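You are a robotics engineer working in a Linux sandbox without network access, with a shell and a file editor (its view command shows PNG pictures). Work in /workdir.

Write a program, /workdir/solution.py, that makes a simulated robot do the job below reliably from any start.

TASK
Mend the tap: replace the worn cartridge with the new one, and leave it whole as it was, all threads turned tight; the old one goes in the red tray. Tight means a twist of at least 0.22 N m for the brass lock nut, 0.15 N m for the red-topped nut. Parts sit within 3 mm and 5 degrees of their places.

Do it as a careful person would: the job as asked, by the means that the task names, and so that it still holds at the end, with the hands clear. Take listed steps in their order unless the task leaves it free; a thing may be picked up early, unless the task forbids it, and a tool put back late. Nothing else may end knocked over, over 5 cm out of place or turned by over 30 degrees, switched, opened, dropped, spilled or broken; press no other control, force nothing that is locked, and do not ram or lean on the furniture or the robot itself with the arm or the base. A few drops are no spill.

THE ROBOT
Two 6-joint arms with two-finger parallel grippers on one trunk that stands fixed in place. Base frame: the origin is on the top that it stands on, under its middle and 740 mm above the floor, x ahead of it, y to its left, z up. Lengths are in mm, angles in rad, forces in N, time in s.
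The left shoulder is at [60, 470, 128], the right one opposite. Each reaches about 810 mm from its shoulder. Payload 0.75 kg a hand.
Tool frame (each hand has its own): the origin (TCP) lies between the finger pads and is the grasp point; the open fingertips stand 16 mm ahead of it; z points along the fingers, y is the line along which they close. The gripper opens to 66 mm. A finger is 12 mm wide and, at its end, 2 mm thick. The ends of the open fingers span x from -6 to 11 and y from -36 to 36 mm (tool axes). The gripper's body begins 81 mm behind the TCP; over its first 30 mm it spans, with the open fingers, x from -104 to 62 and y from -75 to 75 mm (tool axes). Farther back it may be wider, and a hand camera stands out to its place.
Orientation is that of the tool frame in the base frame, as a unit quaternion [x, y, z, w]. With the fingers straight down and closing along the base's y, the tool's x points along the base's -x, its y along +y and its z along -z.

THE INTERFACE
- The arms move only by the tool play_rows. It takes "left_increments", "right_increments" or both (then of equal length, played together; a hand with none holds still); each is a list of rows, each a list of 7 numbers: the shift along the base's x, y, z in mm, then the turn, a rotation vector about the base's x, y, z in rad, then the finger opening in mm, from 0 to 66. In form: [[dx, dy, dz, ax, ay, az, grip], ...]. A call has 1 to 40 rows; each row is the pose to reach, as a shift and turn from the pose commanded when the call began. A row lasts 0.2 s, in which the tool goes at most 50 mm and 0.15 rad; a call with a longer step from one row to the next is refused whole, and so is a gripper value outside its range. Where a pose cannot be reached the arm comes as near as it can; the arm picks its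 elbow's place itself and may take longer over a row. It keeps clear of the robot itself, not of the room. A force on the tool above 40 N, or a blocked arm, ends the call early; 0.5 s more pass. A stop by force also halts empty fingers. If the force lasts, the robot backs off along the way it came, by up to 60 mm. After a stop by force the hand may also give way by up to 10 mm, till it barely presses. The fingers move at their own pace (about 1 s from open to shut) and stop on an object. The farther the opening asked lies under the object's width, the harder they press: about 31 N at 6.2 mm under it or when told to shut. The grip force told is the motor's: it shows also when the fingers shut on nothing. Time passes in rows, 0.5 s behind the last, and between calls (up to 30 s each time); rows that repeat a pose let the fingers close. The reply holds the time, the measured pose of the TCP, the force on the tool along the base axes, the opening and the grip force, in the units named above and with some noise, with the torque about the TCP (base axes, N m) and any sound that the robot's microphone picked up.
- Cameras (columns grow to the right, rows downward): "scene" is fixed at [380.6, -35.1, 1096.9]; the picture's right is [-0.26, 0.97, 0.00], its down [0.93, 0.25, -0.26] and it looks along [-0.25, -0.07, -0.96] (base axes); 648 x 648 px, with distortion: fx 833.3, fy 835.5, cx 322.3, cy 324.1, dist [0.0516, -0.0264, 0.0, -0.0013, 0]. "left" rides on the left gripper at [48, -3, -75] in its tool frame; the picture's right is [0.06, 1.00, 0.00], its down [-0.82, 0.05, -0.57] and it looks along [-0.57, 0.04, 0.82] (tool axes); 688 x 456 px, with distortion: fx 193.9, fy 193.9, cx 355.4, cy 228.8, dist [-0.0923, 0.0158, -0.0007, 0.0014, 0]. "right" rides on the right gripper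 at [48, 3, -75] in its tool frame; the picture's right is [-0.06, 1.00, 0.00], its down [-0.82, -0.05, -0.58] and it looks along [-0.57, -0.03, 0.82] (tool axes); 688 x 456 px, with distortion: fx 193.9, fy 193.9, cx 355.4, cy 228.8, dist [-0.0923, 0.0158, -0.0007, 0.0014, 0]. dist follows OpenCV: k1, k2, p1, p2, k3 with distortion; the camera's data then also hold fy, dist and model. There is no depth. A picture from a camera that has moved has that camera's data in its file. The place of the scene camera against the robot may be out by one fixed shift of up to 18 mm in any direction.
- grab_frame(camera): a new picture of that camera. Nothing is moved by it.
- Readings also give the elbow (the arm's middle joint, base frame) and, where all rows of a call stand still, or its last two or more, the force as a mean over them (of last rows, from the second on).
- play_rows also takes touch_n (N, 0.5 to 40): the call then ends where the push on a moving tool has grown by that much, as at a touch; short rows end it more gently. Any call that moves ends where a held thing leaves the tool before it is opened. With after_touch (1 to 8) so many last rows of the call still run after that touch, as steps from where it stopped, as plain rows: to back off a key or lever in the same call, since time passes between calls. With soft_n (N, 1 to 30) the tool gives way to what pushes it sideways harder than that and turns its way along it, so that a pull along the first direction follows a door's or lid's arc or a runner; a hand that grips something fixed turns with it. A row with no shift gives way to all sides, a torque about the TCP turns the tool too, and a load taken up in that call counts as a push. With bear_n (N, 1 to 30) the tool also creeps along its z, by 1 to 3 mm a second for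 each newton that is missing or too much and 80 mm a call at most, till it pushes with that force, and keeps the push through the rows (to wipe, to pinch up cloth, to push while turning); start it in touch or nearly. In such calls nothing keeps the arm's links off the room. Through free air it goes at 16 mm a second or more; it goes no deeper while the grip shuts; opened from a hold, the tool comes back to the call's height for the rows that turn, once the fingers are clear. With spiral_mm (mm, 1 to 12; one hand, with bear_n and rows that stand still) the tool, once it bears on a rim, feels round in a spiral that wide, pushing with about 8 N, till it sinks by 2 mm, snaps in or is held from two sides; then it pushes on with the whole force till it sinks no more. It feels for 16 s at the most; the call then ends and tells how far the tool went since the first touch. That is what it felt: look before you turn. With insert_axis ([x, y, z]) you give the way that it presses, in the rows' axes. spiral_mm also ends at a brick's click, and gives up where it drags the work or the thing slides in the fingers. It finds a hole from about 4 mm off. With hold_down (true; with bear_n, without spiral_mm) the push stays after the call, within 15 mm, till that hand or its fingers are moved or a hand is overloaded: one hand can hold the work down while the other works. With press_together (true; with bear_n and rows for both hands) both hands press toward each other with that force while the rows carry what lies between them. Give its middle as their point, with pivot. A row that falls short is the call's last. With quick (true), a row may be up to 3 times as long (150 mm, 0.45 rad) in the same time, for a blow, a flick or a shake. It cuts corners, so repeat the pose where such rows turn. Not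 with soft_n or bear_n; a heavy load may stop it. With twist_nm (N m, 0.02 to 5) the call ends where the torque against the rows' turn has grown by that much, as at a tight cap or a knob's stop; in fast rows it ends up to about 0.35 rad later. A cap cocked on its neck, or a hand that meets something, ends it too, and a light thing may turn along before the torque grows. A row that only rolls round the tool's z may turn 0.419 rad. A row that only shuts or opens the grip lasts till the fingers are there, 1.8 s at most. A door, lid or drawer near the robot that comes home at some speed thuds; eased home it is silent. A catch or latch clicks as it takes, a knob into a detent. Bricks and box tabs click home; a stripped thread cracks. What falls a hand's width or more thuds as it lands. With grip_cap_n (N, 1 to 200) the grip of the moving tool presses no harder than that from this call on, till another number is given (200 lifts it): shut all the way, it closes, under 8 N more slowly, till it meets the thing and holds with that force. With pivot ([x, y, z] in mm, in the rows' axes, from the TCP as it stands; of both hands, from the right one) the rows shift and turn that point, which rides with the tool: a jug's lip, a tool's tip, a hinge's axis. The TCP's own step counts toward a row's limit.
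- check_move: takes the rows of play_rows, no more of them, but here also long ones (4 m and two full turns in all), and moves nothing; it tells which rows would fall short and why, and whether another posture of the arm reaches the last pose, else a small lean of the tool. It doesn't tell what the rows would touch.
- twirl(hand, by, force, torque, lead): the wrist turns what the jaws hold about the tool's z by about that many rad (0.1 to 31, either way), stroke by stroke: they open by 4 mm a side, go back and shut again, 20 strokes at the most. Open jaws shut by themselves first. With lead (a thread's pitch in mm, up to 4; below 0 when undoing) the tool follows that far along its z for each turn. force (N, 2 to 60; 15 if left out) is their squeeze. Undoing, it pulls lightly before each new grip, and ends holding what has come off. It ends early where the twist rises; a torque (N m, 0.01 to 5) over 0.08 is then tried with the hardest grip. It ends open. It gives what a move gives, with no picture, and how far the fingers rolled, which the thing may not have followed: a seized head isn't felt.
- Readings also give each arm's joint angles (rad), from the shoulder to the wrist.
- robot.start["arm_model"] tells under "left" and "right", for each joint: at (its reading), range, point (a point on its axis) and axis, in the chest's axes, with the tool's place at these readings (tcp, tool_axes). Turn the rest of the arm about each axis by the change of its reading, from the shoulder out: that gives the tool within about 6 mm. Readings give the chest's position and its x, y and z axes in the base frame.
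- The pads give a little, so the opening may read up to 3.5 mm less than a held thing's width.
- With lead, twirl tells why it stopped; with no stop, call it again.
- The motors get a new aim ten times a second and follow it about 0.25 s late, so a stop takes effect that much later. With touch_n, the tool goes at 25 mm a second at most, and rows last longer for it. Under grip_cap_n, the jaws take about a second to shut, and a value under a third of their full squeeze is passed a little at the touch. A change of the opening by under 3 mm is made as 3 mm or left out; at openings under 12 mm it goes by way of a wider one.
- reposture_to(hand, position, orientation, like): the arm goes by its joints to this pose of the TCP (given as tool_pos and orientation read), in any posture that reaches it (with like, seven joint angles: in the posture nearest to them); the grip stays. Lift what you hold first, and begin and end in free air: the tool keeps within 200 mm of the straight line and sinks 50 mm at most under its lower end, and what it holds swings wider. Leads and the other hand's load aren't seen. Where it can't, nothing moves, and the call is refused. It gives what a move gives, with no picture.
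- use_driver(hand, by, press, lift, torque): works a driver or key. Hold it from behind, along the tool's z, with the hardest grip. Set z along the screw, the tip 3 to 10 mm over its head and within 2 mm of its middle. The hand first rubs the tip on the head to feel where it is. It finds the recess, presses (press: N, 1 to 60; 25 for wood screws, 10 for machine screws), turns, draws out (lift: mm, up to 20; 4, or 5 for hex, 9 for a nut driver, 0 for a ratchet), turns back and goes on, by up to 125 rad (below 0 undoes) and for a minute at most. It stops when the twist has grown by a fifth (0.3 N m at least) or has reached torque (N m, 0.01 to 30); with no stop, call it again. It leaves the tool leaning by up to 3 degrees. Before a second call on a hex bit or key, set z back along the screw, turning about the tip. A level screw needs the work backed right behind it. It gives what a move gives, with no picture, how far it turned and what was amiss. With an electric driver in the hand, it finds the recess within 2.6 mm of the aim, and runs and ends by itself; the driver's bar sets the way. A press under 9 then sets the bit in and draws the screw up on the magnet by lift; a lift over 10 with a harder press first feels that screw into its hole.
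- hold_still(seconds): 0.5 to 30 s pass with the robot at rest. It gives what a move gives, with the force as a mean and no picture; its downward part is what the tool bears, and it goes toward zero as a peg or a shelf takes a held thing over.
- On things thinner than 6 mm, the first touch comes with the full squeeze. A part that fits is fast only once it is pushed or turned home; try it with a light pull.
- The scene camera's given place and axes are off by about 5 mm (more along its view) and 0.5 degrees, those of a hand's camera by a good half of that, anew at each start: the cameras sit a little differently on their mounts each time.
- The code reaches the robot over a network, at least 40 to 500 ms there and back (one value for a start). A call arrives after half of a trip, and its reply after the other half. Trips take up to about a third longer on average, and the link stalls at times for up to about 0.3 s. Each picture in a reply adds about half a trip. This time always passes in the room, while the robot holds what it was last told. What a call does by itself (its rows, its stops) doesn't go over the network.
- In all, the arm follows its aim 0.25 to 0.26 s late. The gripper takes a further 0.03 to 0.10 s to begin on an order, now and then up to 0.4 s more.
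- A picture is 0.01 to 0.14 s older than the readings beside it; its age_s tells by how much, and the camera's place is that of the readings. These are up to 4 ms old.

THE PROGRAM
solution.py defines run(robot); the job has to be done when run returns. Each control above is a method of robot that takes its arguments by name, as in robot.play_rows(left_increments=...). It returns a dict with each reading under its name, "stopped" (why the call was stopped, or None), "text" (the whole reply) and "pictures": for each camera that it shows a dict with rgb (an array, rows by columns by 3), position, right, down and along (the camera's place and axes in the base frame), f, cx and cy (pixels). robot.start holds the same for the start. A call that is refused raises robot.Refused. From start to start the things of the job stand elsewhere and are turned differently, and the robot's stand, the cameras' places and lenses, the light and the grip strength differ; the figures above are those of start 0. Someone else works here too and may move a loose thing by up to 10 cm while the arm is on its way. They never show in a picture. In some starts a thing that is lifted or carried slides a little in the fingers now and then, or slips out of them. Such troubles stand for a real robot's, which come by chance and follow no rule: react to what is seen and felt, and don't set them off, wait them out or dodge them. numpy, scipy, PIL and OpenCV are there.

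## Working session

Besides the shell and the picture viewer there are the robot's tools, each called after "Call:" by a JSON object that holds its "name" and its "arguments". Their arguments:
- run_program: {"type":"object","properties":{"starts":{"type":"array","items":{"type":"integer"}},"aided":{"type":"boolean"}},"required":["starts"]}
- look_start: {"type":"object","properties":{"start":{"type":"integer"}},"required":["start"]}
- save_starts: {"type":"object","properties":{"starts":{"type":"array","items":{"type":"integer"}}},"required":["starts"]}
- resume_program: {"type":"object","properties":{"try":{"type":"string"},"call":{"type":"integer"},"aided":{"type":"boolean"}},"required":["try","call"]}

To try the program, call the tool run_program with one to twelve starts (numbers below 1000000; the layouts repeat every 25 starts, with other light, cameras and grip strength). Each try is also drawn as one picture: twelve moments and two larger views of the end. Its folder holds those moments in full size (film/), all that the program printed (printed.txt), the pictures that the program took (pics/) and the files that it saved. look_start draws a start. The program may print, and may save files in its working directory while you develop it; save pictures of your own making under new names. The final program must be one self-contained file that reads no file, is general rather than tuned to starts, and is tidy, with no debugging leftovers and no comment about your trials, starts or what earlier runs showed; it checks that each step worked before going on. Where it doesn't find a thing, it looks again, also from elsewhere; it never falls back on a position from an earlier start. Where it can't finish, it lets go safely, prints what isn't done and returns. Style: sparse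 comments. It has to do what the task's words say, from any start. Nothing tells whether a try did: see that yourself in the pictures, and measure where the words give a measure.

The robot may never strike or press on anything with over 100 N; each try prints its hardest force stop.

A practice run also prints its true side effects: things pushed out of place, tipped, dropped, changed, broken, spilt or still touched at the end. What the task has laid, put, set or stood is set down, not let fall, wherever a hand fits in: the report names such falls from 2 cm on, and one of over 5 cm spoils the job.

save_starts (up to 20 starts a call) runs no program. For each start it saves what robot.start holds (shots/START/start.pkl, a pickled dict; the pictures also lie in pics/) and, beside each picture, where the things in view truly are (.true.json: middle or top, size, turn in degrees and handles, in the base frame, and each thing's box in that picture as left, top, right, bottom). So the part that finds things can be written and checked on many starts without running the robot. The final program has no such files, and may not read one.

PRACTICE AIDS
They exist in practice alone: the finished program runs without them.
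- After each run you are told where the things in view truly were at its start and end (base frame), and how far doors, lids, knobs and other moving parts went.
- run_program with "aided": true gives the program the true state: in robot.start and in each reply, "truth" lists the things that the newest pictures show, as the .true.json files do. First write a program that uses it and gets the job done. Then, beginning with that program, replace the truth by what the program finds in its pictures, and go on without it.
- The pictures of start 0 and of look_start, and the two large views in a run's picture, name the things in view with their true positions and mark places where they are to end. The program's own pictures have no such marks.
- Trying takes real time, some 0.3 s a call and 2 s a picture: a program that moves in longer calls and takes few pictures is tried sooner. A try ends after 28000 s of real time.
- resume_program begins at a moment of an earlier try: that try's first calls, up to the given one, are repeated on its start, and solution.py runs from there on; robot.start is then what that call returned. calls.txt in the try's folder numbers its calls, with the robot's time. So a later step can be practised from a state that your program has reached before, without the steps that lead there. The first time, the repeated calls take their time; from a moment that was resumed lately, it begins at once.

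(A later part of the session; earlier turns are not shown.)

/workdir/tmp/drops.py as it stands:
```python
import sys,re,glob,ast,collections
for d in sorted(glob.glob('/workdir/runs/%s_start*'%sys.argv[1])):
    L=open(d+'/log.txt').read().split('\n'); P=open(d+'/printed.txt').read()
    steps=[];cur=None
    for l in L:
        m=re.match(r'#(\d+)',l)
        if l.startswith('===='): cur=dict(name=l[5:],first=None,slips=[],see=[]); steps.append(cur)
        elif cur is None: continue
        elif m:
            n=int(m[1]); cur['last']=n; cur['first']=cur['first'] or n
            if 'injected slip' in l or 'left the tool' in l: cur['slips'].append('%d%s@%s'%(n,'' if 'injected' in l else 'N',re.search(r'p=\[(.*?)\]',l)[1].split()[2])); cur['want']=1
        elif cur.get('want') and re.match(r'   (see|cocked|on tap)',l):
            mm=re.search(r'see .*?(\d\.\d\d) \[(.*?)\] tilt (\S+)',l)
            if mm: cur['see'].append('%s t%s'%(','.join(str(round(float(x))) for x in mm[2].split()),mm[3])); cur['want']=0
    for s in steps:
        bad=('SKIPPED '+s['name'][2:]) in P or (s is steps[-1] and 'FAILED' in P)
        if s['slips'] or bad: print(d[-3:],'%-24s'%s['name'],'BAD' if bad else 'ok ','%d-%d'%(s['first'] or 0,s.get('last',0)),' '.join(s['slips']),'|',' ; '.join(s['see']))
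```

```bash
cd /workdir; cat dev/p7_job.py dev/z_run.py; cat final.sh mk.sh
```

```text
class Job(Bench):
    """The handling of the parts. A held part's pose is kept in the frame of the hand at yaw 0."""

    def grip(self, arm, part, tilt=0.0):
        arm.fingers(0)
        part.lean, part.swing = tilt, part.turn - arm.yaw()
        if not part.rest.widths[0] < arm.opening < part.rest.widths[1]:
            raise Mishap('the fingers did not close on the %s' % part.name)
        arm.holds, arm.gap = part, arm.opening
        foot, R = part.rest.pose(rz(-arm.yaw()) @ (part.at - arm.place()) * [1, 0, 1], part.swing)
        part.held = ry(-tilt) @ foot, ry(-tilt) @ R

    def see_in_hand(self, arm, view, part):
        """Measures how the part sits between the fingers; False if it isn't seen there."""
        pose, (e, E) = view.pose, arm.eye()
        view.pose = down(0) @ e, down(0) @ E
        spread, best = [3, 1, 2, 2e-3, 2e-3, 0.05 if part.period else 1e-3], 0.45
        foot, R = part.held
        for shift in [(0, 0, 0)] + [(x, 0, z) for z in (-5, 0, -10) for x in (0, 5, -5)]:
            p, Q, share = fit_shape(view, part.shape, foot + shift, R, spread, (6, 4, 2.5, 1.5))
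            if share > best:
                best, part.held = share, (p, Q)
            if best > 0.6:
                break
        view.pose = pose
        return best > 0.45

    def holding_at(self, part, spot, yaw):
        """The tool's place that has the held part resting on spot."""
        (foot, R), turned = part.held, rz(yaw) @ ry(part.lean)
        return spot - np.r_[turned[:2] @ (foot + part.rest.middle * R[:, 2]), (part.body() @ turned[2]).min()]

    def grip_yaws(self, part):
        """The yaws at which the fingers close across a lying part or on its ends, or between the handle's knobs; None for any."""
        if part.rest.period == 2 * np.pi:
            return part.turn + np.pi / 2 * np.arange(-6, 7, 1 if part in (self.red, self.dome, self.lock) else 2)
        return part.turn + part.period * (np.arange(-6, 6) + 0.5) if part.period else None

    def turns_over(self, part, yaw, tilt):
        return tilt == part.rest.stroke[0] and (part.rest.tilt == np.pi or part.rest.tilt > 0 and abs(wrap(yaw - part.turn)) < 0.1)

    def merit(self, arm, part, yaw, tilt):
        """A grip counts by its clearance, by turning the part over, and by being unlike those that failed."""
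        R = down(yaw, tilt)
        alike = sum((R[:, 1] @ Q[:, 1] * (R[:, 2] @ Q[:, 2])) ** 6 for Q in part.failed_grips())
        return (min(self.leeway(arm, part, part.at, part.turn, yaw, tilt), 9) + 8 * self.turns_over(part, yaw, tilt)
                - abs(yaw - arm.ahead()) - 2 * abs(tilt) - 7 * alike)

    def grasp(self, arm, part):
        """The place, yaw and tilt of the hand for taking a part from the table.

        The hand leans to turn a toppled part over, or where it has no room to come straight down.
        """
        part.turn = wrap(part.turn)
        options, p = self.grip_yaws(part), part.at + part.hang * UP
        plain = part.rest is part.upright and not part.failed_grips()
        gap = self.yaws(arm, p, part.opening, options, part)[1].max() if plain else -np.inf
        if gap < 0:
            options = arm.ahead() + np.arange(-11, 12) / 4 if options is None else options
            score, yaw, tilt = max((self.merit(arm, part, yaw, tilt), yaw, tilt)
                                   for yaw in options for tilt in np.arange(-2, 3) * part.rest.stroke[0] / 2)
            if score > max(gap, -40):
                return part.rest.gripped_from(part.at, part.turn, yaw, tilt) if tilt or part.rest.tilt else p, yaw, tilt
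            if not plain:
                raise Trouble('the hand cannot get at the %s' % part.name)
        wish = arm.ahead() + (part.turn - part.home_turn if part in (self.handle, self.dome) else 0)
        return p, self.best_yaw(arm, p, part.opening, wish, self.grip_yaws(part), part), 0.0

    def close_in(self, arm, part, expected):
        """Brings the open fingers round a part and returns their yaw and tilt; None if a close look calls for another grasp."""
        p, yaw, tilt = expected
        if tilt:
            high, back = self.way_in(arm, p, yaw, tilt)
            self.travel(arm, high, yaw, part.opening)
            arm.move(high, down(yaw, tilt))
            arm.move(back, down(yaw, tilt), 120)
        else:
            self.travel(arm, np.r_[p[:2], 122], yaw, part.opening)
        view = [arm.look()]
        if not (self.see(view, part, part.at, 20) or self.see(view, part, part.at, 150)):
            raise Mishap('the %s is not where it was' % part.name)
        p, yaw, tilt = self.grasp(arm, part) if arm.ceiling(part.at) > 130 else (part.at, 0, np.inf)
        if np.linalg.norm((p - expected[0])[:2]) > 12 or tilt != expected[2] or tilt and abs(yaw - expected[1]) > 0.35:
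            if expected[2]:
                self.rise(arm)
            return None
        arm.move(np.r_[p[:2], max(part.at[2] + part.rest.top + 24, p[2] + 16)], down(yaw, tilt), tol=1.2, grip=part.opening)
        if not arm.lower(p, down(yaw, tilt), 7 if part.rest.tilt else 18):
            if not part.rest.tilt or arm.place()[2] - p[2] > 5 + part.rest.height / 2:
                raise Mishap('the fingers met something over the %s' % part.name)
            arm.slack()
        return yaw, tilt

    def pick(self, arm, part):
        """Takes a part from the table; False if it lies otherwise than thought."""
        at, grasp = part.at, self.grasp(arm, part)
        try:
            stance = self.close_in(arm, part, grasp)
            if not stance:
                return False
            self.grip(arm, part, stance[1])
        except Mishap:
            part.missed.append((at, down(*grasp[1:])))
            raise
        if self.turns_over(part, *stance):
            part.lean, part.swing = part.rest.stroke[1], 0.0
            part.rest = part.toppled[0] if part.rest.tilt == np.pi else part.upright
        if not part.ready():
            self.rise(arm)
        return True

    def take_off(self, arm, part):
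        """Takes a part off the tap and lifts it clear."""
        z = part.at[2] + part.hang
        self.travel(arm, min(z + 25, 192) * UP, self.best_yaw(arm, z * UP, part.opening), part.opening)
        if not self.see_on_tap(arm.look(), part, part.at[2]):
            raise Mishap('the %s was not seen on the tap' % part.name)
        untouched = part.held is None
        if untouched:
            part.axis = np.r_[np.clip(part.at[:2], -2.5, 2.5), 0]
        part.at = part.axis + (z - part.hang) * UP
        yaw = self.best_yaw(arm, z * UP, part.opening, options=self.grip_yaws(part))
        arm.move(part.axis + arm.place()[2] * UP, down(yaw), tol=1.2)
        if not arm.lower(part.axis + z * UP, down(yaw), 9):
            raise Mishap('the fingers met something over the %s' % part.name)
        self.grip(arm, part)
        if part.thread and untouched or not self.comes_loose(arm, part):
            if not part.thread:
                raise Mishap('the %s did not come loose' % part.name)
            self.unscrew(arm, part)
        arm.move(part.axis + (part.clear + part.hang + 12) * UP, down(arm.yaw()), 60, free=False)
        part.on_tap, part.at = False, None

    def comes_loose(self, arm, part):
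        start, R = arm.tool()
        for rise in (8,) if part.thread else (8, 16):
            arm.play(arm.line(start + rise * UP, R, 25))
            risen = arm.place()[2] - start[2]
            if risen > rise - 3.5 or risen > rise / 2 and arm.force[2] > -8:
                return True
        return False

    def regrip(self, arm, part, yaw):
        """Lets go of a nut on its thread and takes it again at another yaw."""
        arm.release(part.opening - 2)
        arm.roll(yaw - arm.yaw(), free=True)
        arm.settle(part.axis + (part.seat + part.hang + 0.5) * UP, down(yaw), 1.3)
        self.grip(arm, part)

    def unscrew(self, arm, part):
        low, high = self.arc(arm, arm.place(), part.opening)
        turned = 0.0
        for _ in range(80):
            before = arm.yaw()
            arm.roll(max(high - before, 0.05))
            turned += arm.yaw() - before
            if turned > part.thread.run + 2:
                hang = arm.place()[2] - part.seat - part.thread.rise
                if self.comes_loose(arm, part):
                    part.held = -hang * UP, np.eye(3)
                    return
            if turned > 2.5 * part.thread.run:
                break
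            self.regrip(arm, part, low)
        raise Trouble('the %s does not come off its thread' % part.name)

    def screw_on(self, arm, part):
        """Runs a nut down in long strokes, then draws it tight in short steps.

        The twist is the wrist's torque less that of free running. A hand that strays has begun to slip round the nut.
        """
        thread = part.thread
        low, high = self.arc(arm, arm.place(), part.opening)
        turned, idle, twists, strayed = 0.0, [0.15], [0.0, 0.0], False
        arm.bear(arm.q, 4)
        for _ in range(150):
            if strayed or arm.yaw() - low < 0.1:
                self.regrip(arm, part, high)
                arm.bear(arm.q, 3)
            before = arm.yaw()
            if turned < thread.run - 1.2 and twists[-1] < 0.12:
                arm.roll(-min(before - low, thread.run - 1 - turned), twist_nm=0.25)
            else:
                step = np.clip((thread.aim + 0.04 - twists[-1]) / thread.stiffness, 0.04, 0.2)
                arm.send([arm.aim + np.r_[0, 0, 0, 0, 0, SIDE[arm.hand] * step]], rest=1)
            turned += before - arm.yaw()
            twists.append(arm.torque[2] - np.median(idle))
            if twists[-1] < 0.08:
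                idle.append(arm.torque[2])
            strayed = np.linalg.norm((arm.place() - part.axis)[:2]) > 3.2
            second, first = sorted(twists)[-2:]
            tight = (first + second) / 2 > thread.tight + 0.04
            if second >= thread.aim or tight and strayed or turned > 1.6 * thread.run or sum(np.array(twists) > thread.tight) > 8:
                break
        arm.release(part.opening)
        log('   tight', part.name, 'turned %.2f idle %.2f' % (turned, np.median(idle)), np.round(twists[-9:], 2))
        if not tight or turned < 0.7 * thread.run:
            raise Mishap('the %s did not run down and come tight' % part.name)

    def press_home(self, arm, part):
        """Pushes the dome down with the fingertips until it snaps in."""
        top = part.seat + part.shape.height + 19
        arm.move(part.axis + (top + 7) * UP, speed=60)
        arm.fingers(31)
        p, R = part.axis + (top + 7) * UP, down(arm.yaw())
        arm.settle(p, R, 1.0)
        arm.lower(p - 16 * UP, R, 4, False)
        q, snapped = arm.q, False
        for force in (14, 19, 23, 27, 31):
            arm.bear(q, force)
            snapped = 'snap' in arm.reply['text'] or 'click' in arm.reply['text']
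            if snapped or arm.reply['stopped']:
                break
        arm.slack()
        return snapped

    def put_on(self, arm, part):
        """Brings the held part down into its place on the tap."""
        rest = part.seat + (part.thread.rise if part.thread else 0)
        wish = part.home_turn - heading(part.held[1]) if part in (self.handle, self.dome) else arm.ahead()
        options = wish + part.period * np.arange(-4, 5) if part.period else None
        yaw = self.best_yaw(arm, (part.seat + part.hang) * UP, part.opening, wish, options)
        clear = max(part.entry + 24, part.clear + 12)
        self.travel(arm, self.holding_at(part, part.axis + clear * UP, yaw), yaw)
        for offset in ((0, 0), (0, 0), (2, 0), (-2, 0), (0, 2), (0, -2), (3, 3), (-3, -3), (3, -3), (-3, 3)):
            if not self.see_in_hand(arm, arm.look(), part):
                raise Mishap('the %s does not sit well in the fingers' % part.name)
            if part.period:
                yaw += wrap(part.home_turn - heading(part.held[1]) - yaw, part.period)
            p, R = self.holding_at(part, part.axis + np.r_[offset, 0], yaw), down(yaw)
            arm.settle(np.r_[p[:2], arm.place()[2]], R, 2)
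            stages = [(part.entry + 20, 14, True), (part.entry + 2, 4.5, True),
                      (max(part.entry - 7, rest + 3), 4.5, False), (rest + 3, 10, False), (rest - 6, 4, False)]
            all(arm.lower(p + z * UP, R, step, steer) for z, step, steer in stages)
            if arm.place()[2] - p[2] < rest + 3:
                part.on_tap, part.at = True, part.seat * UP
                return
            arm.move(np.r_[p[:2], max(p[2] + part.entry, arm.place()[2]) + 14], R, 40)
        raise Trouble('the %s does not go into its place' % part.name)

    def set_down(self, arm, part, spot, yaw):
        """Lowers the held part from just over a spot until it rests, lets go and checks it."""
        p, R = self.holding_at(part, spot, yaw), down(yaw, part.lean)
        if arm.lower(np.r_[p[:2], min(p[2] - 14, 10)], R, 4):
            raise Mishap('the %s met no support' % part.name)
        if arm.place()[2] - p[2] > 13:
            self.bare[np.linalg.norm(self.cells - spot, axis=2) < 40] = False
            raise Mishap('the %s came down on something' % part.name)
        arm.slack()
        part.at = self.grounded(spot + arm.place() - p)
        part.turn = yaw + (heading(part.held[1]) if part.ready() else part.swing)
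        arm.release(part.opening)
        if part.lean:
            self.rise(arm)
        else:
            arm.move(np.r_[arm.place()[:2], 122], R, 120)
        if not self.see([arm.look()], part, part.at, 20):
            raise Mishap('the %s is not where it was set down' % part.name)

    def set_aside(self, arm, part, arms):
        """Stands the held part on a patch of table that the hand's last picture shows to be bare."""
        for _ in range(5):
            spot = self.free_spot(part, arms)
            yaw = self.landing(arm, part, spot)[1]
            patch = np.linalg.norm(self.cells - spot, axis=2) < 29
            if arm.view.shows('table', self.cells[patch]).mean() < 0.93:
                self.see_in_hand(arm, self.look_from(arm, spot + rz(yaw) @ [35, 0, 175], yaw), part)
            if arm.view.shows('table', self.cells[patch]).mean() >= 0.93:
                self.approach(arm, self.holding_at(part, spot + 16 * UP, yaw), yaw, part.lean)
                return self.set_down(arm, part, spot, yaw)
            self.bare[patch] = False
            if part is not self.new and not self.new.on_tap:
                self.see([arm.view], self.new, spot, 200)
        raise Trouble('no room on the table for the %s' % part.name)

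    def fetch(self, part, arms):
        """Has one of these arms take the part and returns it; else brings the part within their reach."""
        if part.at is None:
            self.search(lambda views: self.see(views, part), part.name)
        order = sorted(self.arms, key=lambda arm: (arm not in arms, arm is not self.main))
        able = [arm for arm in order if arm.ceiling(part.at) > (195 if part.on_tap else 140)]
        if not able:
            raise Trouble('the %s is out of reach' % part.name)
        arm = able[0]
        if part.on_tap:
            self.take_off(arm, part)
        elif not self.pick(arm, part):
            return None
        if arm in arms and part.ready():
            return arm
        self.set_aside(arm, part, [arm, arms[0]] if part.ready() else [arm])
        return None

    def strip(self, part):
        if part.on_tap or part.rest is not part.upright:
            arm = self.fetch(part, [self.main])
            if arm:
                self.set_aside(arm, part, [arm])
        return part.rest is part.upright

    def gate(self, arm, part):
        """A place beside the tray, and a yaw, from which the held part can go in just over the rim."""
        end, columns = self.tray + (40 + part.hanging()) * UP, self.columns(arm)
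        wish, best = self.best_yaw(arm, self.tray + part.hang * UP, part.opening), (np.inf,)
        for out in ring(1, 0, 16)[1]:
            start = end + 120 * out
            facing = wrap(np.arctan2(-out[1], -out[0]) - wish)
            yaw = wish + np.clip(facing - np.clip(facing, -1.2, 1.2), -0.8, 0.8)
            gap = min(clearance(p, yaw, part.width, columns, part) for p in np.linspace(start, end, 7))
            cost = np.linalg.norm(start - arm.place()) + 30 * max(13 - gap, 0) + 150 * max(abs(facing) - 1.2, 0)
            if cost < best[0] and arm.ceiling(start) > 150 and arm.can_take(start, down(yaw)):
                best = cost, start, yaw, wish
        return best[1:] or (end, wish, wish)

    def in_tray(self, part):
        return part.at is not None and self.within_tray(part.at)

    def scrap(self, part):
        if self.in_tray(part):
            return True
        if not any(arm.ceiling(self.tray) > 130 for arm in self.arms):
            raise Trouble('the tray is out of reach')
        arm = self.fetch(part, [arm for arm in self.arms if arm.ceiling(self.tray) > 130])
        if not arm:
            return False
        for _ in range(3):
            expected = self.tray
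            gate, facing, yaw = self.gate(arm, part)
            self.travel(arm, np.r_[gate[:2], min(150, arm.ceiling(gate))], facing)
            self.see_in_hand(arm, arm.look(), part)
            if not self.see_tray([arm.view]):
                self.search(self.see_tray, 'red tray')
            if arm.ceiling(self.tray) < 100:
                self.set_aside(arm, part, self.arms)
                return False
            if np.linalg.norm(self.tray - expected) < 25:
                break
        self.travel(arm, gate, facing)
        arm.move(self.holding_at(part, self.tray + 40 * UP, yaw), down(yaw), 120)
        arm.move(self.holding_at(part, self.tray + 16 * UP, yaw), down(yaw), 120)
        self.set_down(arm, part, self.tray, yaw)
        if not arm.view.shows('red', ring(30, 0, 24)[0] + part.at).mean() > 0.4:
            self.search(self.see_tray, 'red tray')
        return self.in_tray(part)

    def fit(self, part):
        arms = [arm for arm in self.arms if arm is self.main or part is self.new and arm.ceiling(np.zeros(3)) > 195]
        arm = self.fetch(part, arms)
        if not arm:
            return False
        self.put_on(arm, part)
        if part.thread:
            self.screw_on(arm, part)
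        else:
            arm.release(part.opening)
        snapped = part is self.dome and any(self.press_home(arm, part) for _ in range(2))
        arm.move(np.r_[arm.place()[:2], 192], speed=100)
        felt = snapped or part.thread or part is self.new
        if not self.see_on_tap(arm.look(), part, part.seat + 4) or part.at[2] > part.seat + (5 if felt else 2.4):
            raise Mishap('the %s does not sit in its place' % part.name)
        return True

    def save_caught(self, arm, part):
        """Sets down a cartridge that the fingers have caught again by its neck or stem."""
        arm.slack()
        arm.fingers(0)
        if arm.opening < 4:
            return False
        arm.holds, arm.gap = part, arm.opening
        part.held = -np.interp(arm.opening, [7, 13, 21, 30], [100, 62, 50, 43]) * UP, np.eye(3)
        part.on_tap, part.at, part.rest, part.lean = False, None, part.upright, 0.0
        self.rise(arm)
        self.set_aside(arm, part, [arm])
        return True

    def save_cocked(self, arm, part):
        """Lifts a cocked cartridge out of the tap's mouth and stands it on the table."""
        p = np.r_[part.at[:2], part.seat + part.hang]
        yaw = self.best_yaw(arm, p, part.opening, options=self.grip_yaws(part))
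        arm.move(p + 75 * UP, down(yaw), grip=part.opening, tol=1.2)
        if not arm.lower(p, down(yaw), 12):
            raise Mishap('the fingers met something over the %s' % part.name)
        self.grip(arm, part)
        part.lean, part.rest, part.at = -part.rest.tilt * np.cos(part.swing), part.upright, None
        self.rise(arm)
        self.set_aside(arm, part, [arm])

    def recover(self, part, why):
        """Lets go after a mishap and finds the part again."""
        arm, cartridge = self.busy, part in (self.worn, self.new)
        if isinstance(why, Slipped) and cartridge and self.save_caught(arm, part):
            return
        if arm.holds and not part.on_tap:
            self.rise(arm)
            arm.look()
            return self.set_aside(arm, part, [arm])
        arm.release(part.opening)
        self.rise(arm)
        near = arm.place() * [1, 1, 0]
        part.on_tap, part.at, part.rest = False, None, part.upright
        views = [self.look_from(arm, 195 * UP, arm.ahead(), 66)] if arm.ceiling(0 * UP) > 195 else []
        if views and self.see_on_tap(views[0], part, part.seat + 8):
            return
        if views and cartridge and self.see_cocked(views[0], part):
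            return self.save_cocked(arm, part)
        if not self.see(views + [self.look_from(arm, near + 200 * UP, arm.ahead(), 66)], part):
            self.search(lambda views: self.see(views, part), part.name)

    def carry_out(self, step, part):
        mishap = None
        for _ in range(16):
            try:
                if mishap:
                    self.recover(part, mishap)
                    mishap = None
                if step(part):
                    return
            except Mishap as why:
                print(why)
                mishap = why
        raise Trouble('the %s could not be handled' % part.name)

    def steps(self):
        cover = [self.red, self.handle, self.dome, self.lock]
        return ([(self.strip, part) for part in cover] + [(self.scrap, self.worn)]
                + [(self.fit, part) for part in [self.new] + cover[::-1]])

    def stand_down(self):
        """Leaves the hand that worked last empty and clear of the tap."""
        arm = self.busy
        try:
            if arm and arm.holds and not arm.holds.on_tap:
                self.rise(arm)
                self.set_aside(arm, arm.holds, [arm])
            elif arm:
                arm.release(66)
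                self.rise(arm)
            if arm:
                self.park(arm)
        except (Trouble, self.robot.Refused) as why:
            print('The hand could not be put away: %s' % why)


def run(robot):
    job = Job(robot)
    todo = job.steps()
    try:
        job.survey()
        while todo:
            job.carry_out(*todo[0])
            del todo[0]
    except (Trouble, robot.Refused) as why:
        print('Stopped: %s' % why)
        print('Not done: ' + ', '.join('%s the %s' % (step.__name__, part.name) for step, part in todo))
    job.stand_down()
#!/bin/bash
cd /workdir; cat dev/p[0-9]*.py dev/z_run.py | grep -v "^ *log(" > solution.py; python3 -c "import ast;ast.parse(open('solution.py').read())"; wc -l solution.py
#!/bin/bash
cd /workdir; cat dev/p[0-9]*.py dev/x_harness.py "${1:-dev/e20.py}" > solution.py; python3 -c "import ast;ast.parse(open('solution.py').read())"
```

```bash
cd /workdir; python3 tmp/drops.py 051 | cut -c1-220 | head -150
```

```text
237 0 strip red-topped nut   ok  38-110 83@194.2 | -110,-101,0 t0.00
237 2 strip dome cover       ok  133-173 143@168.9 | -141,-181,0 t0.00
237 3 strip lock nut         ok  174-265 234@200.1 | 58,-149,0 t0.00
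237 5 fit new cartridge      BAD 299-350 311@155.1 | 
237 6 fit lock nut           BAD 351-425 361@202.8 | -32,-1,14 t1.57
237 7 fit dome cover         BAD 426-752  | 
237 8 fit cross handle       BAD 753-829  | 
237 9 fit red-topped nut     ok  830-908 847@177.8 | 
238 0 strip red-topped nut   ok  39-101 92@198.3 | -66,-18,0 t0.00
238 1 strip cross handle     ok  102-123 114@42.3 | -135,104,0 t0.00
238 3 strip lock nut         ok  146-231 201@168.4 | -132,211,0 t0.00
238 6 fit lock nut           ok  287-387 298N@138.6 | -147,208,0 t0.00
238 7 fit dome cover         ok  388-453 405@154.7 | 
238 9 fit red-topped nut     BAD 481-607  | 
239 0 strip red-topped nut   ok  42-102 85@193.5 | -60,-142,0 t0.00
239 2 strip dome cover       ok  128-170 138@199.2 | -141,-131,0 t0.00
239 3 strip lock nut         ok  171-334 259@48.6 | 0,-278,0 t3.14
239 5 fit new cartridge      ok  364-449 377@155.4 | 38,-122,0 t1.57
239 6 fit lock nut           ok  450-585 459@206.7 | -90,-218,0 t0.00
239 7 fit dome cover         BAD 586-634 595@203.6 | 184,-177,0 t3.14
239 9 fit red-topped nut     ok  674-752 691@170.2 | 
240 0 strip red-topped nut   ok  42-108 100@195.7 | -47,-264,0 t0.00
240 2 strip dome cover       BAD 134-186 146@201.3 | 
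240 3 strip lock nut         BAD 187-205  | 
240 4 scrap worn cartridge   BAD 206-221  | 
240 5 fit new cartridge      BAD 222-237  | 
240 6 fit lock nut           BAD 238-253  | 
240 7 fit dome cover         BAD 254-269  | 
240 8 fit cross handle       BAD 270-285  | 
240 9 fit red-topped nut     BAD 286-302  | 
241 0 strip red-topped nut   ok  42-237 89@195.3 | -96,-351,0 t1.57
241 1 strip cross handle     ok  238-279 250@203.6 | -60,-140,0 t0.00
241 3 strip lock nut         ok  306-390 358@189.5 | -160,-128,0 t0.00
241 4 scrap worn cartridge   ok  391-458 408@82.5 | -153,140,0 t0.00
241 7 fit dome cover         BAD 573-622 583@205.7 | 
241 8 fit cross handle       ok  623-685 633@214.2 650N@157.1 | -62,-142,0 t0.00 ; -58,-148,0 t0.00
241 9 fit red-topped nut     BAD 686-741  | 
242 0 strip red-topped nut   ok  37-109 78@197. | -130,-40,0 t0.00
242 1 strip cross handle     BAD 110-158 120@210.3 | 
242 3 strip lock nut         ok  184-266 235@204.7 | 20,-160,0 t0.00
242 4 scrap worn cartridge   ok  267-352 279@176.3 | -190,-99,0 t0.00
242 5 fit new cartridge      ok  353-404 366@153. | 98,-62,0 t0.00
244 0 strip red-topped nut   ok  38-100 92@173.4 | -131,42,0 t0.00
244 2 strip dome cover       ok  123-166 133N@206.2 | -189,101,0 t0.00
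244 3 strip lock nut         ok  167-252 220@167.3 | -192,19,0 t0.00
244 4 scrap worn cartridge   ok  253-347 264@150.3 282N@185.2 | 139,-115,0 t0.00
244 6 fit lock nut           ok  376-520 386@205.1 | -198,-22,0 t0.00
245 2 strip dome cover       ok  126-167 136@203.2 | 99,111,0 t0.00
245 9 fit red-topped nut     ok  444-659 452@210.8 | -83,90,0 t3.14
246 1 strip cross handle     ok  99-138 110@204. | -90,-121,0 t0.00
246 4 scrap worn cartridge   ok  226-321 238@145. | -192,-108,0 t0.00
246 5 fit new cartridge      ok  322-393 333@156.7 | 116,-47,0 t0.00
246 6 fit lock nut           BAD 394-540 425@239.6 | -183,-274,0 t1.57
246 7 fit dome cover         ok  541-662 551@207.5 | 75,-271,0 t1.57
246 8 fit cross handle       ok  663-739 672@214.2 | -42,-242,0 t0.00
247 0 strip red-topped nut   ok  39-394 95@198.1 | -97,99,0 t3.14
247 3 strip lock nut         ok  448-531 500@206.8 | -192,180,0 t0.00
247 4 scrap worn cartridge   ok  532-602 548@83.1 | -239,262,0 t0.00
247 5 fit new cartridge      ok  603-639 626@119.1 | 
247 6 fit lock nut           ok  640-1025 650@203.6 | -217,164,0 t1.57
247 8 fit cross handle       ok  1067-1114 1076@216.7 | -186,79,0 t0.00
248 0 strip red-topped nut   ok  42-104 99@23.8 | -78,-142,0 t0.00
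248 1 strip cross handle     ok  105-148 115N@199.9 | -161,-138,0 t0.00
248 4 scrap worn cartridge   ok  240-301 256@82.4 | -60,138,0 t0.00
248 5 fit new cartridge      ok  302-364 322@135.7 | 40,-248,0 t0.00
248 7 fit dome cover         ok  447-572 458@204.5 | -24,-339,0 t3.14
248 9 fit red-topped nut     ok  638-736 647@211.6 | -92,-172,0 t0.00
249 0 strip red-topped nut   ok  37-222 85@199.6 149N@174.9 | -101,12,0 t1.57 ; -218,-133,0 t3.14
249 1 strip cross handle     ok  223-242 237@32.7 | -90,-120,0 t0.00
249 2 strip dome cover       ok  243-279 253@170.2 | 20,-161,0 t0.00
249 3 strip lock nut         BAD 280-450 329@202.5 | 
249 4 scrap worn cartridge   BAD 451-495  | 
249 5 fit new cartridge      BAD 496-914 508@153.8 | 165,-36,0 t0.00
249 6 fit lock nut           ok  915-1082 995@196.9 | 
249 8 fit cross handle       ok  1121-1174 1138@191.4 | 
```

```bash
cd /workdir; cat dev/x_harness.py dev/e20.py dev/e21.py dev/e24.py; cat tmp/lg.sh; tail -5 tmp/cases.txt; cat dev/p1_kin.py
```

```text
import pickle, os, time, copy, traceback
np.set_printoptions(precision=2, suppress=True, linewidth=200)
VIEWS, STATE = [], dict(label='', log=None)

class Counted:
    def __init__(self, robot, n=0):
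        self._r, self.n, self.start, self.Refused = robot, n, robot.start, robot.Refused
    def inject(self, k):
        job, plan = STATE.get('job'), STATE.get('plan', {})
        arm = job and job.busy
        if not arm or not arm.holds or STATE['k'] not in plan or not any(w in callers(9) for w in ('move', 'lower')): return False
        rows = k[arm.hand + '_increments']
        n = plan[STATE['k']]
        if n >= len(rows):
            plan[STATE['k']] -= len(rows); return False
        del plan[STATE['k']]
        rows += [list(rows[-1]) for _ in range(4)]
        for row in rows[n:n + 2]: row[6] = min(66.0, arm.opening + 7)
        del rows[min(n + 4, 40):]
        log('  INJECT', arm.holds.name, callers(5), 'from', arm.place().round(), 'row', n)
        return True
    def __getattr__(self, name):
        f = getattr(self._r, name)
        def call(*a, **k):
            self.n += 1
            STATE.setdefault('t0', time.time())
            if self.n > 1700 or time.time() - STATE['t0'] > 2600: raise SystemError('budget')
            cut = name == 'play_rows' and self.inject(k)
            r = f(*a, **k)
            if cut: r['stopped'] = 'injected slip'
            if name == 'grab_frame': STATE['truth'] = r.get('truth')
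            return r
        return call

def log(*a):
    if STATE['log'] is None: STATE['log'] = open('log.txt', 'w')
    print(*a, file=STATE['log'], flush=True)

def light(view):
    return {k: v for k, v in view.__dict__.items() if k not in ('rgb', 'tint', 'colours', 'grain')}

def callers(most=3):
    import sys
    f, out = sys._getframe(2), []
    while f and len(out) < most:
        if f.f_code.co_name not in ('play', 'wrapped', '<genexpr>', '<lambda>', '<listcomp>'): out.append(f.f_code.co_name)
        f = f.f_back
    return '<'.join(out)

def instrument():
    send, look, fit = Arm.send, Arm.look, fit_shape
    def wrapped(arm, *a, **k):
        try: return send(arm, *a, **k)
        finally:
            p, R = arm.tool(); r, h = arm.reply, arm.hand
            extra = [l for l in r['text'].split('\n') if not l.startswith(('left_', 'right_', 'chest', 't:', 'stopped')) and 'joints allow' not in l]
            log('#%d t=%.0f %s %-28s p=%s tilt=%s yaw=%.2f open=%.1f gf=%.0f F=%s Mz=%.2f dev=%s %s %s' % (arm.robot.n, r['t'], h[0], callers(), np.round(p, 1), np.round(np.degrees(R[:2, 2]), 1), arm.yaw(), arm.opening,
                r[h + '_grip_force'], np.round(arm.force, 1), arm.torque[2], np.round((arm.aim + sag(arm.q) - arm.q) * 1e3).astype(int), r['stopped'] or '', extra or ''))
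            extra = [l[:90] for l in extra if 'stops so far' not in l and l not in ('heard: pop', 'heard: snap', 'heard: thud')]
            if r['stopped'] not in (None, 'injected slip') or extra: print('  #%d %s %s %s' % (arm.robot.n, callers(), r['stopped'] or '', extra or ''))
    Arm.send = wrapped
    def looked(arm):
        v = look(arm); v.call, v.hand, v.label = arm.robot.n, arm.hand, STATE['label'] + ' ' + callers()
        VIEWS.append(dict(light(v), cal=arm.cal.copy(), truth=STATE.get('truth')))
        pickle.dump(VIEWS, open('views.pkl', 'wb'))
        log('#%d LOOK %s' % (arm.robot.n, v.label), [(t['name'][:9], t['centre'], t['yaw'], t['tilt']) for t in STATE.get('truth') or [] if 'centre' in t] or '')
        return v
    Arm.look = looked
    def fitted(view, shape, p, R, *a):
        out = fit(view, shape, p, R, *a)
        log('     fit', callers(), 'from', np.round(p, 1), 'to', np.round(out[0], 1), np.round(np.degrees(rotv(out[1])), 1), '%.2f' % out[2])
        return out
    globals()['fit_shape'] = fitted

def save(name, job):
    st = copy.copy(job); st.robot = None; st.arms = []
    for a in job.arms:
        b = copy.copy(a); b.robot = None; b.reply = None; b.sightings = []; st.arms.append(b)
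        if job.main is a: st.main = b
        if job.busy is a: st.busy = b
    def plain(o):
        return dict({k: v for k, v in o.__dict__.items() if k not in ('shape', 'marks', 'thread', 'holds', 'robot', 'reply', 'sightings', 'view', 'rest', 'upright', 'toppled')}, **({'rest_k': ([o.upright] + o.toppled).index(o.rest)} if hasattr(o, 'rest') else {}))
    pickle.dump(dict(n=job.robot.n, arms=[plain(a) for a in job.arms], parts=[plain(p) for p in job.parts], tray=job.tray, tray_turn=job.tray_turn, bare=job.bare,
        main=job.arms.index(job.main), busy=job.arms.index(job.busy) if job.busy else None), open(name + '.pkl', 'wb'))

def load(robot, path):
    d = pickle.load(open(path, 'rb'))
    robot.start.setdefault('arm_model', pickle.load(open('/workdir/shots/0/start.pkl', 'rb'))['arm_model'])
    job = Job(Counted(robot, d['n']))
    for a, s in zip(job.arms, d['arms']): a.__dict__.update(s)
    for p, s in zip(job.parts, d['parts']): p.__dict__.update({k: s[k] for k in ('at', 'turn', 'axis', 'home_turn', 'on_tap', 'held')})
    for p, s in zip(job.parts, d['parts']): p.rest = ([p.upright] + p.toppled)[s.get('rest_k', 0)]
    job.tray, job.bare, job.main, job.busy = d['tray'], d['bare'], job.arms[d['main']], None if d['busy'] is None else job.arms[d['busy']]
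    job.tray_turn = d.get('tray_turn')
    if job.tray_turn is None:
        seen = [t for v in pickle.load(open(os.path.dirname(path) + '/views.pkl', 'rb'))[:12] for t in v['truth'] or [] if t['name'] == 'red tray']
        job.tray_turn = np.radians(seen[0]['yaw']) if seen else 0.0
    return job

def drive(robot, resume=None, first=0, last=10, plan=None, skip=False, lost=None):
    instrument(); t0 = time.time()
    job = load(robot, resume) if resume else Job(Counted(robot))
    STATE.update(job=job, plan=plan or {}, k=-1)
    try:
        if lost:
            for a in job.arms: a.read(robot.start); a.aim = a.felt_aim(); a.grip = a.opening
            job.busy = [a for a in job.arms if a.hand == lost[0]][0]; job.robot.n = lost[1]; STATE['label'] = 'lost'
            job.busy.look()
            STATE['lost'] = Slipped('lost') if lost[2:] and lost[2] else Mishap('lost')
        if not resume:
            STATE['label'] = 'survey'; job.survey()
            for a in job.arms: log(a.hand, a.cal[:3], np.degrees(a.cal[3:10]).round(1), a.cal[10:13].round(1), 'n', len(a.sightings), 'rms %.2f' % np.sqrt(np.mean(np.clip(a.misfit(a.cal)[16:], -3, 3) ** 2)))
            log('main', job.main.hand, 'tray', job.main.to_base(job.tray).round(), 'new', None if job.new.at is None else job.main.to_base(job.new.at).round())
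        for k, (step, part) in enumerate(job.steps()):
            if not first <= k < last: continue
            save('s%d' % k, job)
            STATE['label'] = '%s %s' % (step.__name__, part.name); log('====', k, STATE['label']); n = job.robot.n
            STATE['k'] = k
            def first_lost(part, step=step):
                if STATE.get('lost'): raise STATE.pop('lost')
                return step(part)
            try: job.carry_out(first_lost, part)
            except Trouble as e:
                if not skip: raise
                print('SKIPPED', STATE['label'], repr(e)); part.at, part.on_tap = None, False
                if job.busy: job.busy.holds = None
                continue
            if not plan: print('%d %-22s from call %3d  t=%.0f real=%.0f at=%s axis=%s' % (k, STATE['label'], n, job.busy.reply['t'], time.time() - t0, None if part.at is None else part.at.round(1), part.axis[:2].round(1)))
        save('s%d' % last, job); print('end at call', job.robot.n)
        if last == 10: job.stand_down()
    except Exception as e:
        print('FAILED at call', job.robot.n, repr(e)); print(traceback.format_exc()[-900:] if not isinstance(e, Trouble) else '')


def run(robot):
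    drive(robot)


def run(robot):
    rng = np.random.default_rng(int(abs(robot.start['right_tool_pos'][0] * 10 + robot.start['left_tool_pos'][1] * 1000)) + 1)
    drive(robot, plan={k: int(rng.integers(3, 9) if rng.random() < 0.5 else rng.integers(9, 36)) for k in range(10) if rng.random() < 0.55}, skip=True)


def run(robot):
    import re
    found = []
    for line in open('/workdir/tmp/cases.txt'):
        name, call = line.split()[:2]; call = int(call); k = None
        for l in open('/workdir/runs/%s/log.txt' % name):
            if l.startswith('===='): k = int(l.split()[1])
            m = re.match(r'#%d t=(\d+) (\w)' % call, l)
            if m: found.append((abs(float(open('/workdir/runs/%s/calls.txt' % name).readlines()[call - 1].split()[1]) - robot.start['t']), name, call, k, {'r': 'right', 'l': 'left'}[m[2]], 'slipped' in line)); break
    gap, name, call, k, hand, slipped = min(found)
    print('CASE', name, call, k, hand, gap)
    drive(robot, '/workdir/runs/%s/s%d.pkl' % (name, k), k, k + 1, lost=(hand, call, slipped))
#!/bin/bash
# lg.sh run from to [fit]
f=/workdir/runs/$1/log.txt
awk -v a=$2 -v b=$3 '/^#/{n=substr($1,2)+0} n>=a && n<=b' $f | { if [ -z "$4" ]; then grep -v "^     fit"; else cat; fi; } | sed -e 's/ t=[0-9]* / /' -e 's/  */ /g' | cut -c1-${W:-200}
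037_start219 781 slipped
037_start210 103 slipped
037_start213 93 slipped
037_start201 711 slipped
037_start211 319 slipped


def rz(a):
    c, s = np.cos(a), np.sin(a)
    return np.array([[c, -s, 0], [s, c, 0], [0, 0, 1.0]])


def ry(a):
    c, s = np.cos(a), np.sin(a)
    return np.array([[c, 0, s], [0, 1.0, 0], [-s, 0, c]])


def rotm(w):
    return Rot.from_rotvec(w).as_matrix()


def rotv(R):
    return Rot.from_matrix(R).as_rotvec()


def down(yaw, tilt=0.0):
    return rz(yaw) @ ry(np.pi + tilt)


def heading(R):
    return np.arctan2(-R[0, 1], R[1, 1])


def wrap(a, period=2 * np.pi):
    return (a + period / 2) % period - period / 2


def shoulder(hand):
    return np.array([60.0, -470.0 * SIDE[hand], 128.0])


def chain(hand, q):
    s = SIDE[hand]
    R1 = rz(s * q[0])
    R3 = R1 @ ry(q[1] + q[2])
    R4 = R3 @ rz(s * q[3])
    R5 = R4 @ ry(q[4])
    S = shoulder(hand)
    E = S + R1 @ ry(q[1]) @ [59.55, 0, 300.0]
    W = E + 300.0 * R3[:, 2]
    axes = np.array([s * UP, R1[:, 1], R1[:, 1], s * R3[:, 2], R4[:, 1], s * R5[:, 2]])
    return W + TOOL_LENGTH * R5[:, 2], R5 @ rz(s * q[5]), axes, np.array([S, S, E, W, W, W])


def fk(hand, q):
    return chain(hand, q)[:2]


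def jacobian(hand, q):
    p, _, axes, points = chain(hand, q)
    return np.vstack([np.cross(axes, p - points).T, axes.T])


def ik(hand, p, R, roll=None):
    """Elbow-up joint angles for a tool pose, or None; the wrist roll is the one nearest to `roll`."""
    s = SIDE[hand]
    w = p - TOOL_LENGTH * R[:, 2] - shoulder(hand)
    upper, fore, d = np.hypot(59.55, 300.0), 300.0, np.linalg.norm(w)
    if not 60 < d < upper + fore:
        return None
    waist = np.arctan2(w[1], w[0])
    line = np.arctan2(np.hypot(w[0], w[1]), w[2])
    q1 = line - np.arccos((upper ** 2 + d * d - fore ** 2) / (2 * upper * d)) - np.arctan2(59.55, 300.0)
    q12 = line + np.arccos((fore ** 2 + d * d - upper ** 2) / (2 * fore * d))
    roll = s * (waist - heading(R)) if roll is None else roll
    M = (rz(waist) @ ry(q12)).T @ R
    a, c = np.arctan2(M[1, 2], M[0, 2]), np.arctan2(M[2, 1], -M[2, 0])
    return np.array([s * waist, q1, q12 - q1, s * a, np.arccos(np.clip(M[2, 2], -1, 1)), roll + wrap(s * c - roll)])
```

```bash
cd /workdir; cat runs/051_start240/printed.txt | head -12 | cut -c1-220; W=210 tmp/lg.sh 051_start240 144 176
```

```text
the red-topped nut slipped in the fingers
the dome cover slipped in the fingers
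SKIPPED strip dome cover Trouble('the dome cover was not found')
the right arm fell short of its aim
a move of the right arm was refused: row 1 steps farther than a row can; nothing moved
a move of the right arm was refused: row 1 steps farther than a row can; nothing moved
a move of the right arm was refused: row 1 steps farther than a row can; nothing moved
a move of the right arm was refused: row 1 steps farther than a row can; nothing moved
a move of the right arm was refused: row 1 steps farther than a row can; nothing moved
a move of the right arm was refused: row 1 steps farther than a row can; nothing moved
a move of the right arm was refused: row 1 steps farther than a row can; nothing moved
a move of the right arm was refused: row 1 steps farther than a row can; nothing moved
#144 r comes_loose<take_off<fetch p=[ -1.1 -1.2 118.8] tilt=[ 0.1 -0.2] yaw=-0.00 open=55.9 gf=33 F=[ 0.8 -0.2 -5.5] Mz=0.09 dev=[ 4 -14 -21 1 13 3] 
#145 r move<take_off<fetch p=[ -0.7 -0.3 202.1] tilt=[-0.1 -0.1] yaw=0.00 open=55.9 gf=33 F=[ -2.4 -11.9 -5.6] Mz=-0.08 dev=[ -4 8 -21 -1 10 0] 
 INJECT dome cover call<send<move<travel<look_from from [ -1. -0. 202.] row 2
#146 r move<travel<look_from p=[ 64.9 -125.7 201.3] tilt=[ 0.1 -0.1] yaw=-0.01 open=0.0 gf=25 F=[3.8 9.8 3.6] Mz=-0.08 dev=[ 1 -10 8 0 -1 -4] injected slip 
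#147 r slack<release<recover p=[ 65. -125.5 201. ] tilt=[0.1 0.1] yaw=-0.01 open=0.0 gf=27 F=[ 0.7 2.5 -0.3] Mz=-0.09 dev=[ 1 -1 -4 -1 5 1] 
#148 r fingers<release<recover p=[ 66. -125.2 200.9] tilt=[0.3 0.2] yaw=-0.01 open=65.9 gf=0 F=[1.5 5.8 1.2] Mz=-0.08 dev=[ 1 -1 -5 2 9 1] 
#149 r move<rise<recover p=[ 66. -125.3 201. ] tilt=[0.3 0.2] yaw=-0.01 open=65.9 gf=0 F=[ 0.4 2. -0.9] Mz=-0.04 dev=[ 0 -3 -3 1 0 0] 
#150 r move<travel<look_from p=[ 1. -0.3 202.8] tilt=[0.1 0.2] yaw=-0.00 open=65.9 gf=0 F=[ -1.1 -13.4 -5.8] Mz=0.12 dev=[ 6 8 -9 2 1 6] 
#151 r move<travel<look_from p=[ 0.3 0.1 196.1] tilt=[-0. 0.1] yaw=-0.00 open=65.9 gf=0 F=[1.1 2.2 3.9] Mz=0.12 dev=[ 6 7 9 1 -3 5] 
#152 LOOK strip dome cover look_from<recover<carry_out [('new cartr', [45.0, -225.0, 44.0], 125.0, 0), ('cross han', [56.0, -140.0, 14.0], 72.0, 0), ('brass loc', [115.0, 0.0, 95.0], 90.0, 0), ('gold dome', [12
 on tap dome cover [-1. 0.6 88.6] yaw -0.00 share 0.26 like 0.85
#153 r move<travel<look_from p=[ -0.1 -0.1 198.9] tilt=[-0.1 -0. ] yaw=-0.01 open=65.9 gf=0 F=[ -0.9 -11.9 -5.2] Mz=0.06 dev=[ 5 6 -11 -1 3 3] 
#154 r move<travel<look_from p=[ 64. -125.5 199.8] tilt=[0.3 0.2] yaw=-0.00 open=65.9 gf=0 F=[2.7 9.3 2.9] Mz=-0.12 dev=[-8 -7 3 1 2 -9] 
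#155 LOOK strip dome cover look_from<recover<carry_out [('new cartr', [45.0, -225.0, 44.0], 125.0, 0), ('cross han', [56.0, -140.0, 14.0], 72.0, 0), ('brass loc', [115.0, 0.0, 95.0], 90.0, 0), ('gold dome', [12
 see dome cover 0.42
#156 r move<travel<look_from p=[ 64. -126.2 221.8] tilt=[-0.1 0. ] yaw=0.00 open=65.9 gf=0 F=[-1.1 -0.4 -4.8] Mz=-0.10 dev=[ -4 -8 -11 -1 2 -2] 
#157 r move<travel<look_from p=[ 48.3 -172.8 222.4] tilt=[-0. 0.3] yaw=-0.01 open=65.9 gf=0 F=[2.4 7.5 3.3] Mz=0.13 dev=[-3 -9 6 -1 1 3] 
#158 LOOK strip dome cover look_from<search<recover [('new cartr', [45.0, -225.0, 44.0], 125.0, 0), ('cross han', [56.0, -140.0, 14.0], 72.0, 0), ('brass loc', [115.0, 0.0, 95.0], 90.0, 0), ('gold dome', [121.0
 see dome cover 0.42
#159 r move<travel<look_from p=[ -59.3 -192.5 225. ] tilt=[-0. 0.2] yaw=0.40 open=65.9 gf=0 F=[0.4 7.4 3.5] Mz=-0.10 dev=[ 8 -8 10 -1 -1 -1] 
#160 LOOK strip dome cover look_from<search<recover [('new cartr', [45.0, -225.0, 44.0], 125.0, 0), ('cross han', [56.0, -140.0, 14.0], 72.0, 0), ('gold dome', [121.0, -11.0, 141.0], 87.0, 32), ('red tray', [20
 see dome cover 0.42
#161 r move<travel<look_from p=[137.7 -63.6 224.5] tilt=[ 0.1 -0.1] yaw=0.00 open=65.9 gf=0 F=[ -5.6 -11.2 -5.2] Mz=0.13 dev=[ -4 9 -11 0 2 9] 
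#162 r move<travel<look_from p=[139.6 -63.1 222.9] tilt=[0.2 0.1] yaw=-0.00 open=65.9 gf=0 F=[0.3 1.2 3.6] Mz=0.11 dev=[-3 8 8 1 -1 7] 
#163 LOOK strip dome cover look_from<search<recover [('new cartr', [45.0, -225.0, 44.0], 125.0, 0), ('cross han', [56.0, -140.0, 14.0], 72.0, 0), ('gold dome', [121.0, -11.0, 141.0], 87.0, 32), ('red tray', [20
 see dome cover 0.42
#164 r move<travel<look_from p=[ 129.1 -284.9 224.9] tilt=[0.3 0.2] yaw=-0.01 open=65.9 gf=0 F=[3.6 6. 3.5] Mz=-0.12 dev=[-3 -6 7 2 1 -4] 
#165 LOOK strip dome cover look_from<search<recover [('new cartr', [45.0, -225.0, 44.0], 125.0, 0), ('cross han', [56.0, -140.0, 14.0], 72.0, 0), ('gold dome', [121.0, -11.0, 141.0], 87.0, 32), ('red tray', [20
 see dome cover 0.42
#166 r move<travel<look_from p=[-142.5 -262. 224.5] tilt=[-0.2 -0.1] yaw=-0.01 open=65.9 gf=0 F=[ 3.2 -4.8 -4.9] Mz=0.11 dev=[ 6 4 -9 -1 -1 4] 
#167 r move<travel<look_from p=[-142.1 -262.5 223.7] tilt=[-0.3 0.1] yaw=0.00 open=65.9 gf=0 F=[-1.3 5.6 3.5] Mz=-0.13 dev=[ 6 -8 9 -3 -3 -3] 
#168 LOOK strip dome cover look_from<search<recover [('new cartr', [45.0, -225.0, 44.0], 125.0, 0), ('cross han', [56.0, -140.0, 14.0], 72.0, 0), ('gold dome', [121.0, -11.0, 141.0], 87.0, 32), ('red tray', [20
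 see dome cover 0.42
#169 r move<travel<look_from p=[ 78.8 -5.1 223.3] tilt=[-0. -0.] yaw=1.20 open=65.9 gf=0 F=[ -5.2 -14.7 -6.6] Mz=-0.12 dev=[ -4 13 -16 0 5 -4] 
#170 LOOK strip dome cover look_from<search<recover [('new cartr', [45.0, -225.0, 44.0], 125.0, 0), ('cross han', [56.0, -140.0, 14.0], 72.0, 0), ('brass loc', [115.0, 0.0, 95.0], 90.0, 0), ('gold dome', [121.0
 see dome cover 0.42
#171 r move<travel<park p=[ 78.9 -6.3 260.3] tilt=[0.2 0.3] yaw=1.20 open=65.9 gf=0 F=[ -5. -15.9 -8.3] Mz=-0.01 dev=[ -3 16 -20 0 10 -1] 
#172 r move<travel<park p=[ 178.7 -443. 261.7] tilt=[ 0.4 -0.1] yaw=0.00 open=65.9 gf=0 F=[-3.6 1. -1.9] Mz=-0.12 dev=[-6 5 -3 2 0 -6] 
#173 l move<travel<look_from p=[ 57.3 169.6 259.2] tilt=[ 0.1 -0.2] yaw=0.01 open=65.9 gf=0 F=[-1.4 7.4 -5.3] Mz=-0.10 dev=[ 7 3 -4 1 1 4] 
#174 l move<travel<look_from p=[ 56.7 170.5 222.1] tilt=[ 0.1 -0.2] yaw=-0.00 open=65.9 gf=0 F=[ 3.6 -8. 3.2] Mz=0.02 dev=[ 5 -11 10 1 -2 -2] 
#175 LOOK strip dome cover look_from<search<recover [('new cartr', [45.0, -225.0, 44.0], 125.0, 0), ('cross han', [56.0, -140.0, 14.0], 72.0, 0), ('brass loc', [115.0, 0.0, 95.0], 90.0, 0), ('gold dome', [121.0
 see dome cover 0.42
#176 l move<travel<look_from p=[-56. 193.4 223.8] tilt=[-0.2 -0.3] yaw=-0.40 open=65.9 gf=0 F=[ 0.2 -7.5 3.6] Mz=0.10 dev=[ 1 -4 5 -1 0 -4] 
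```

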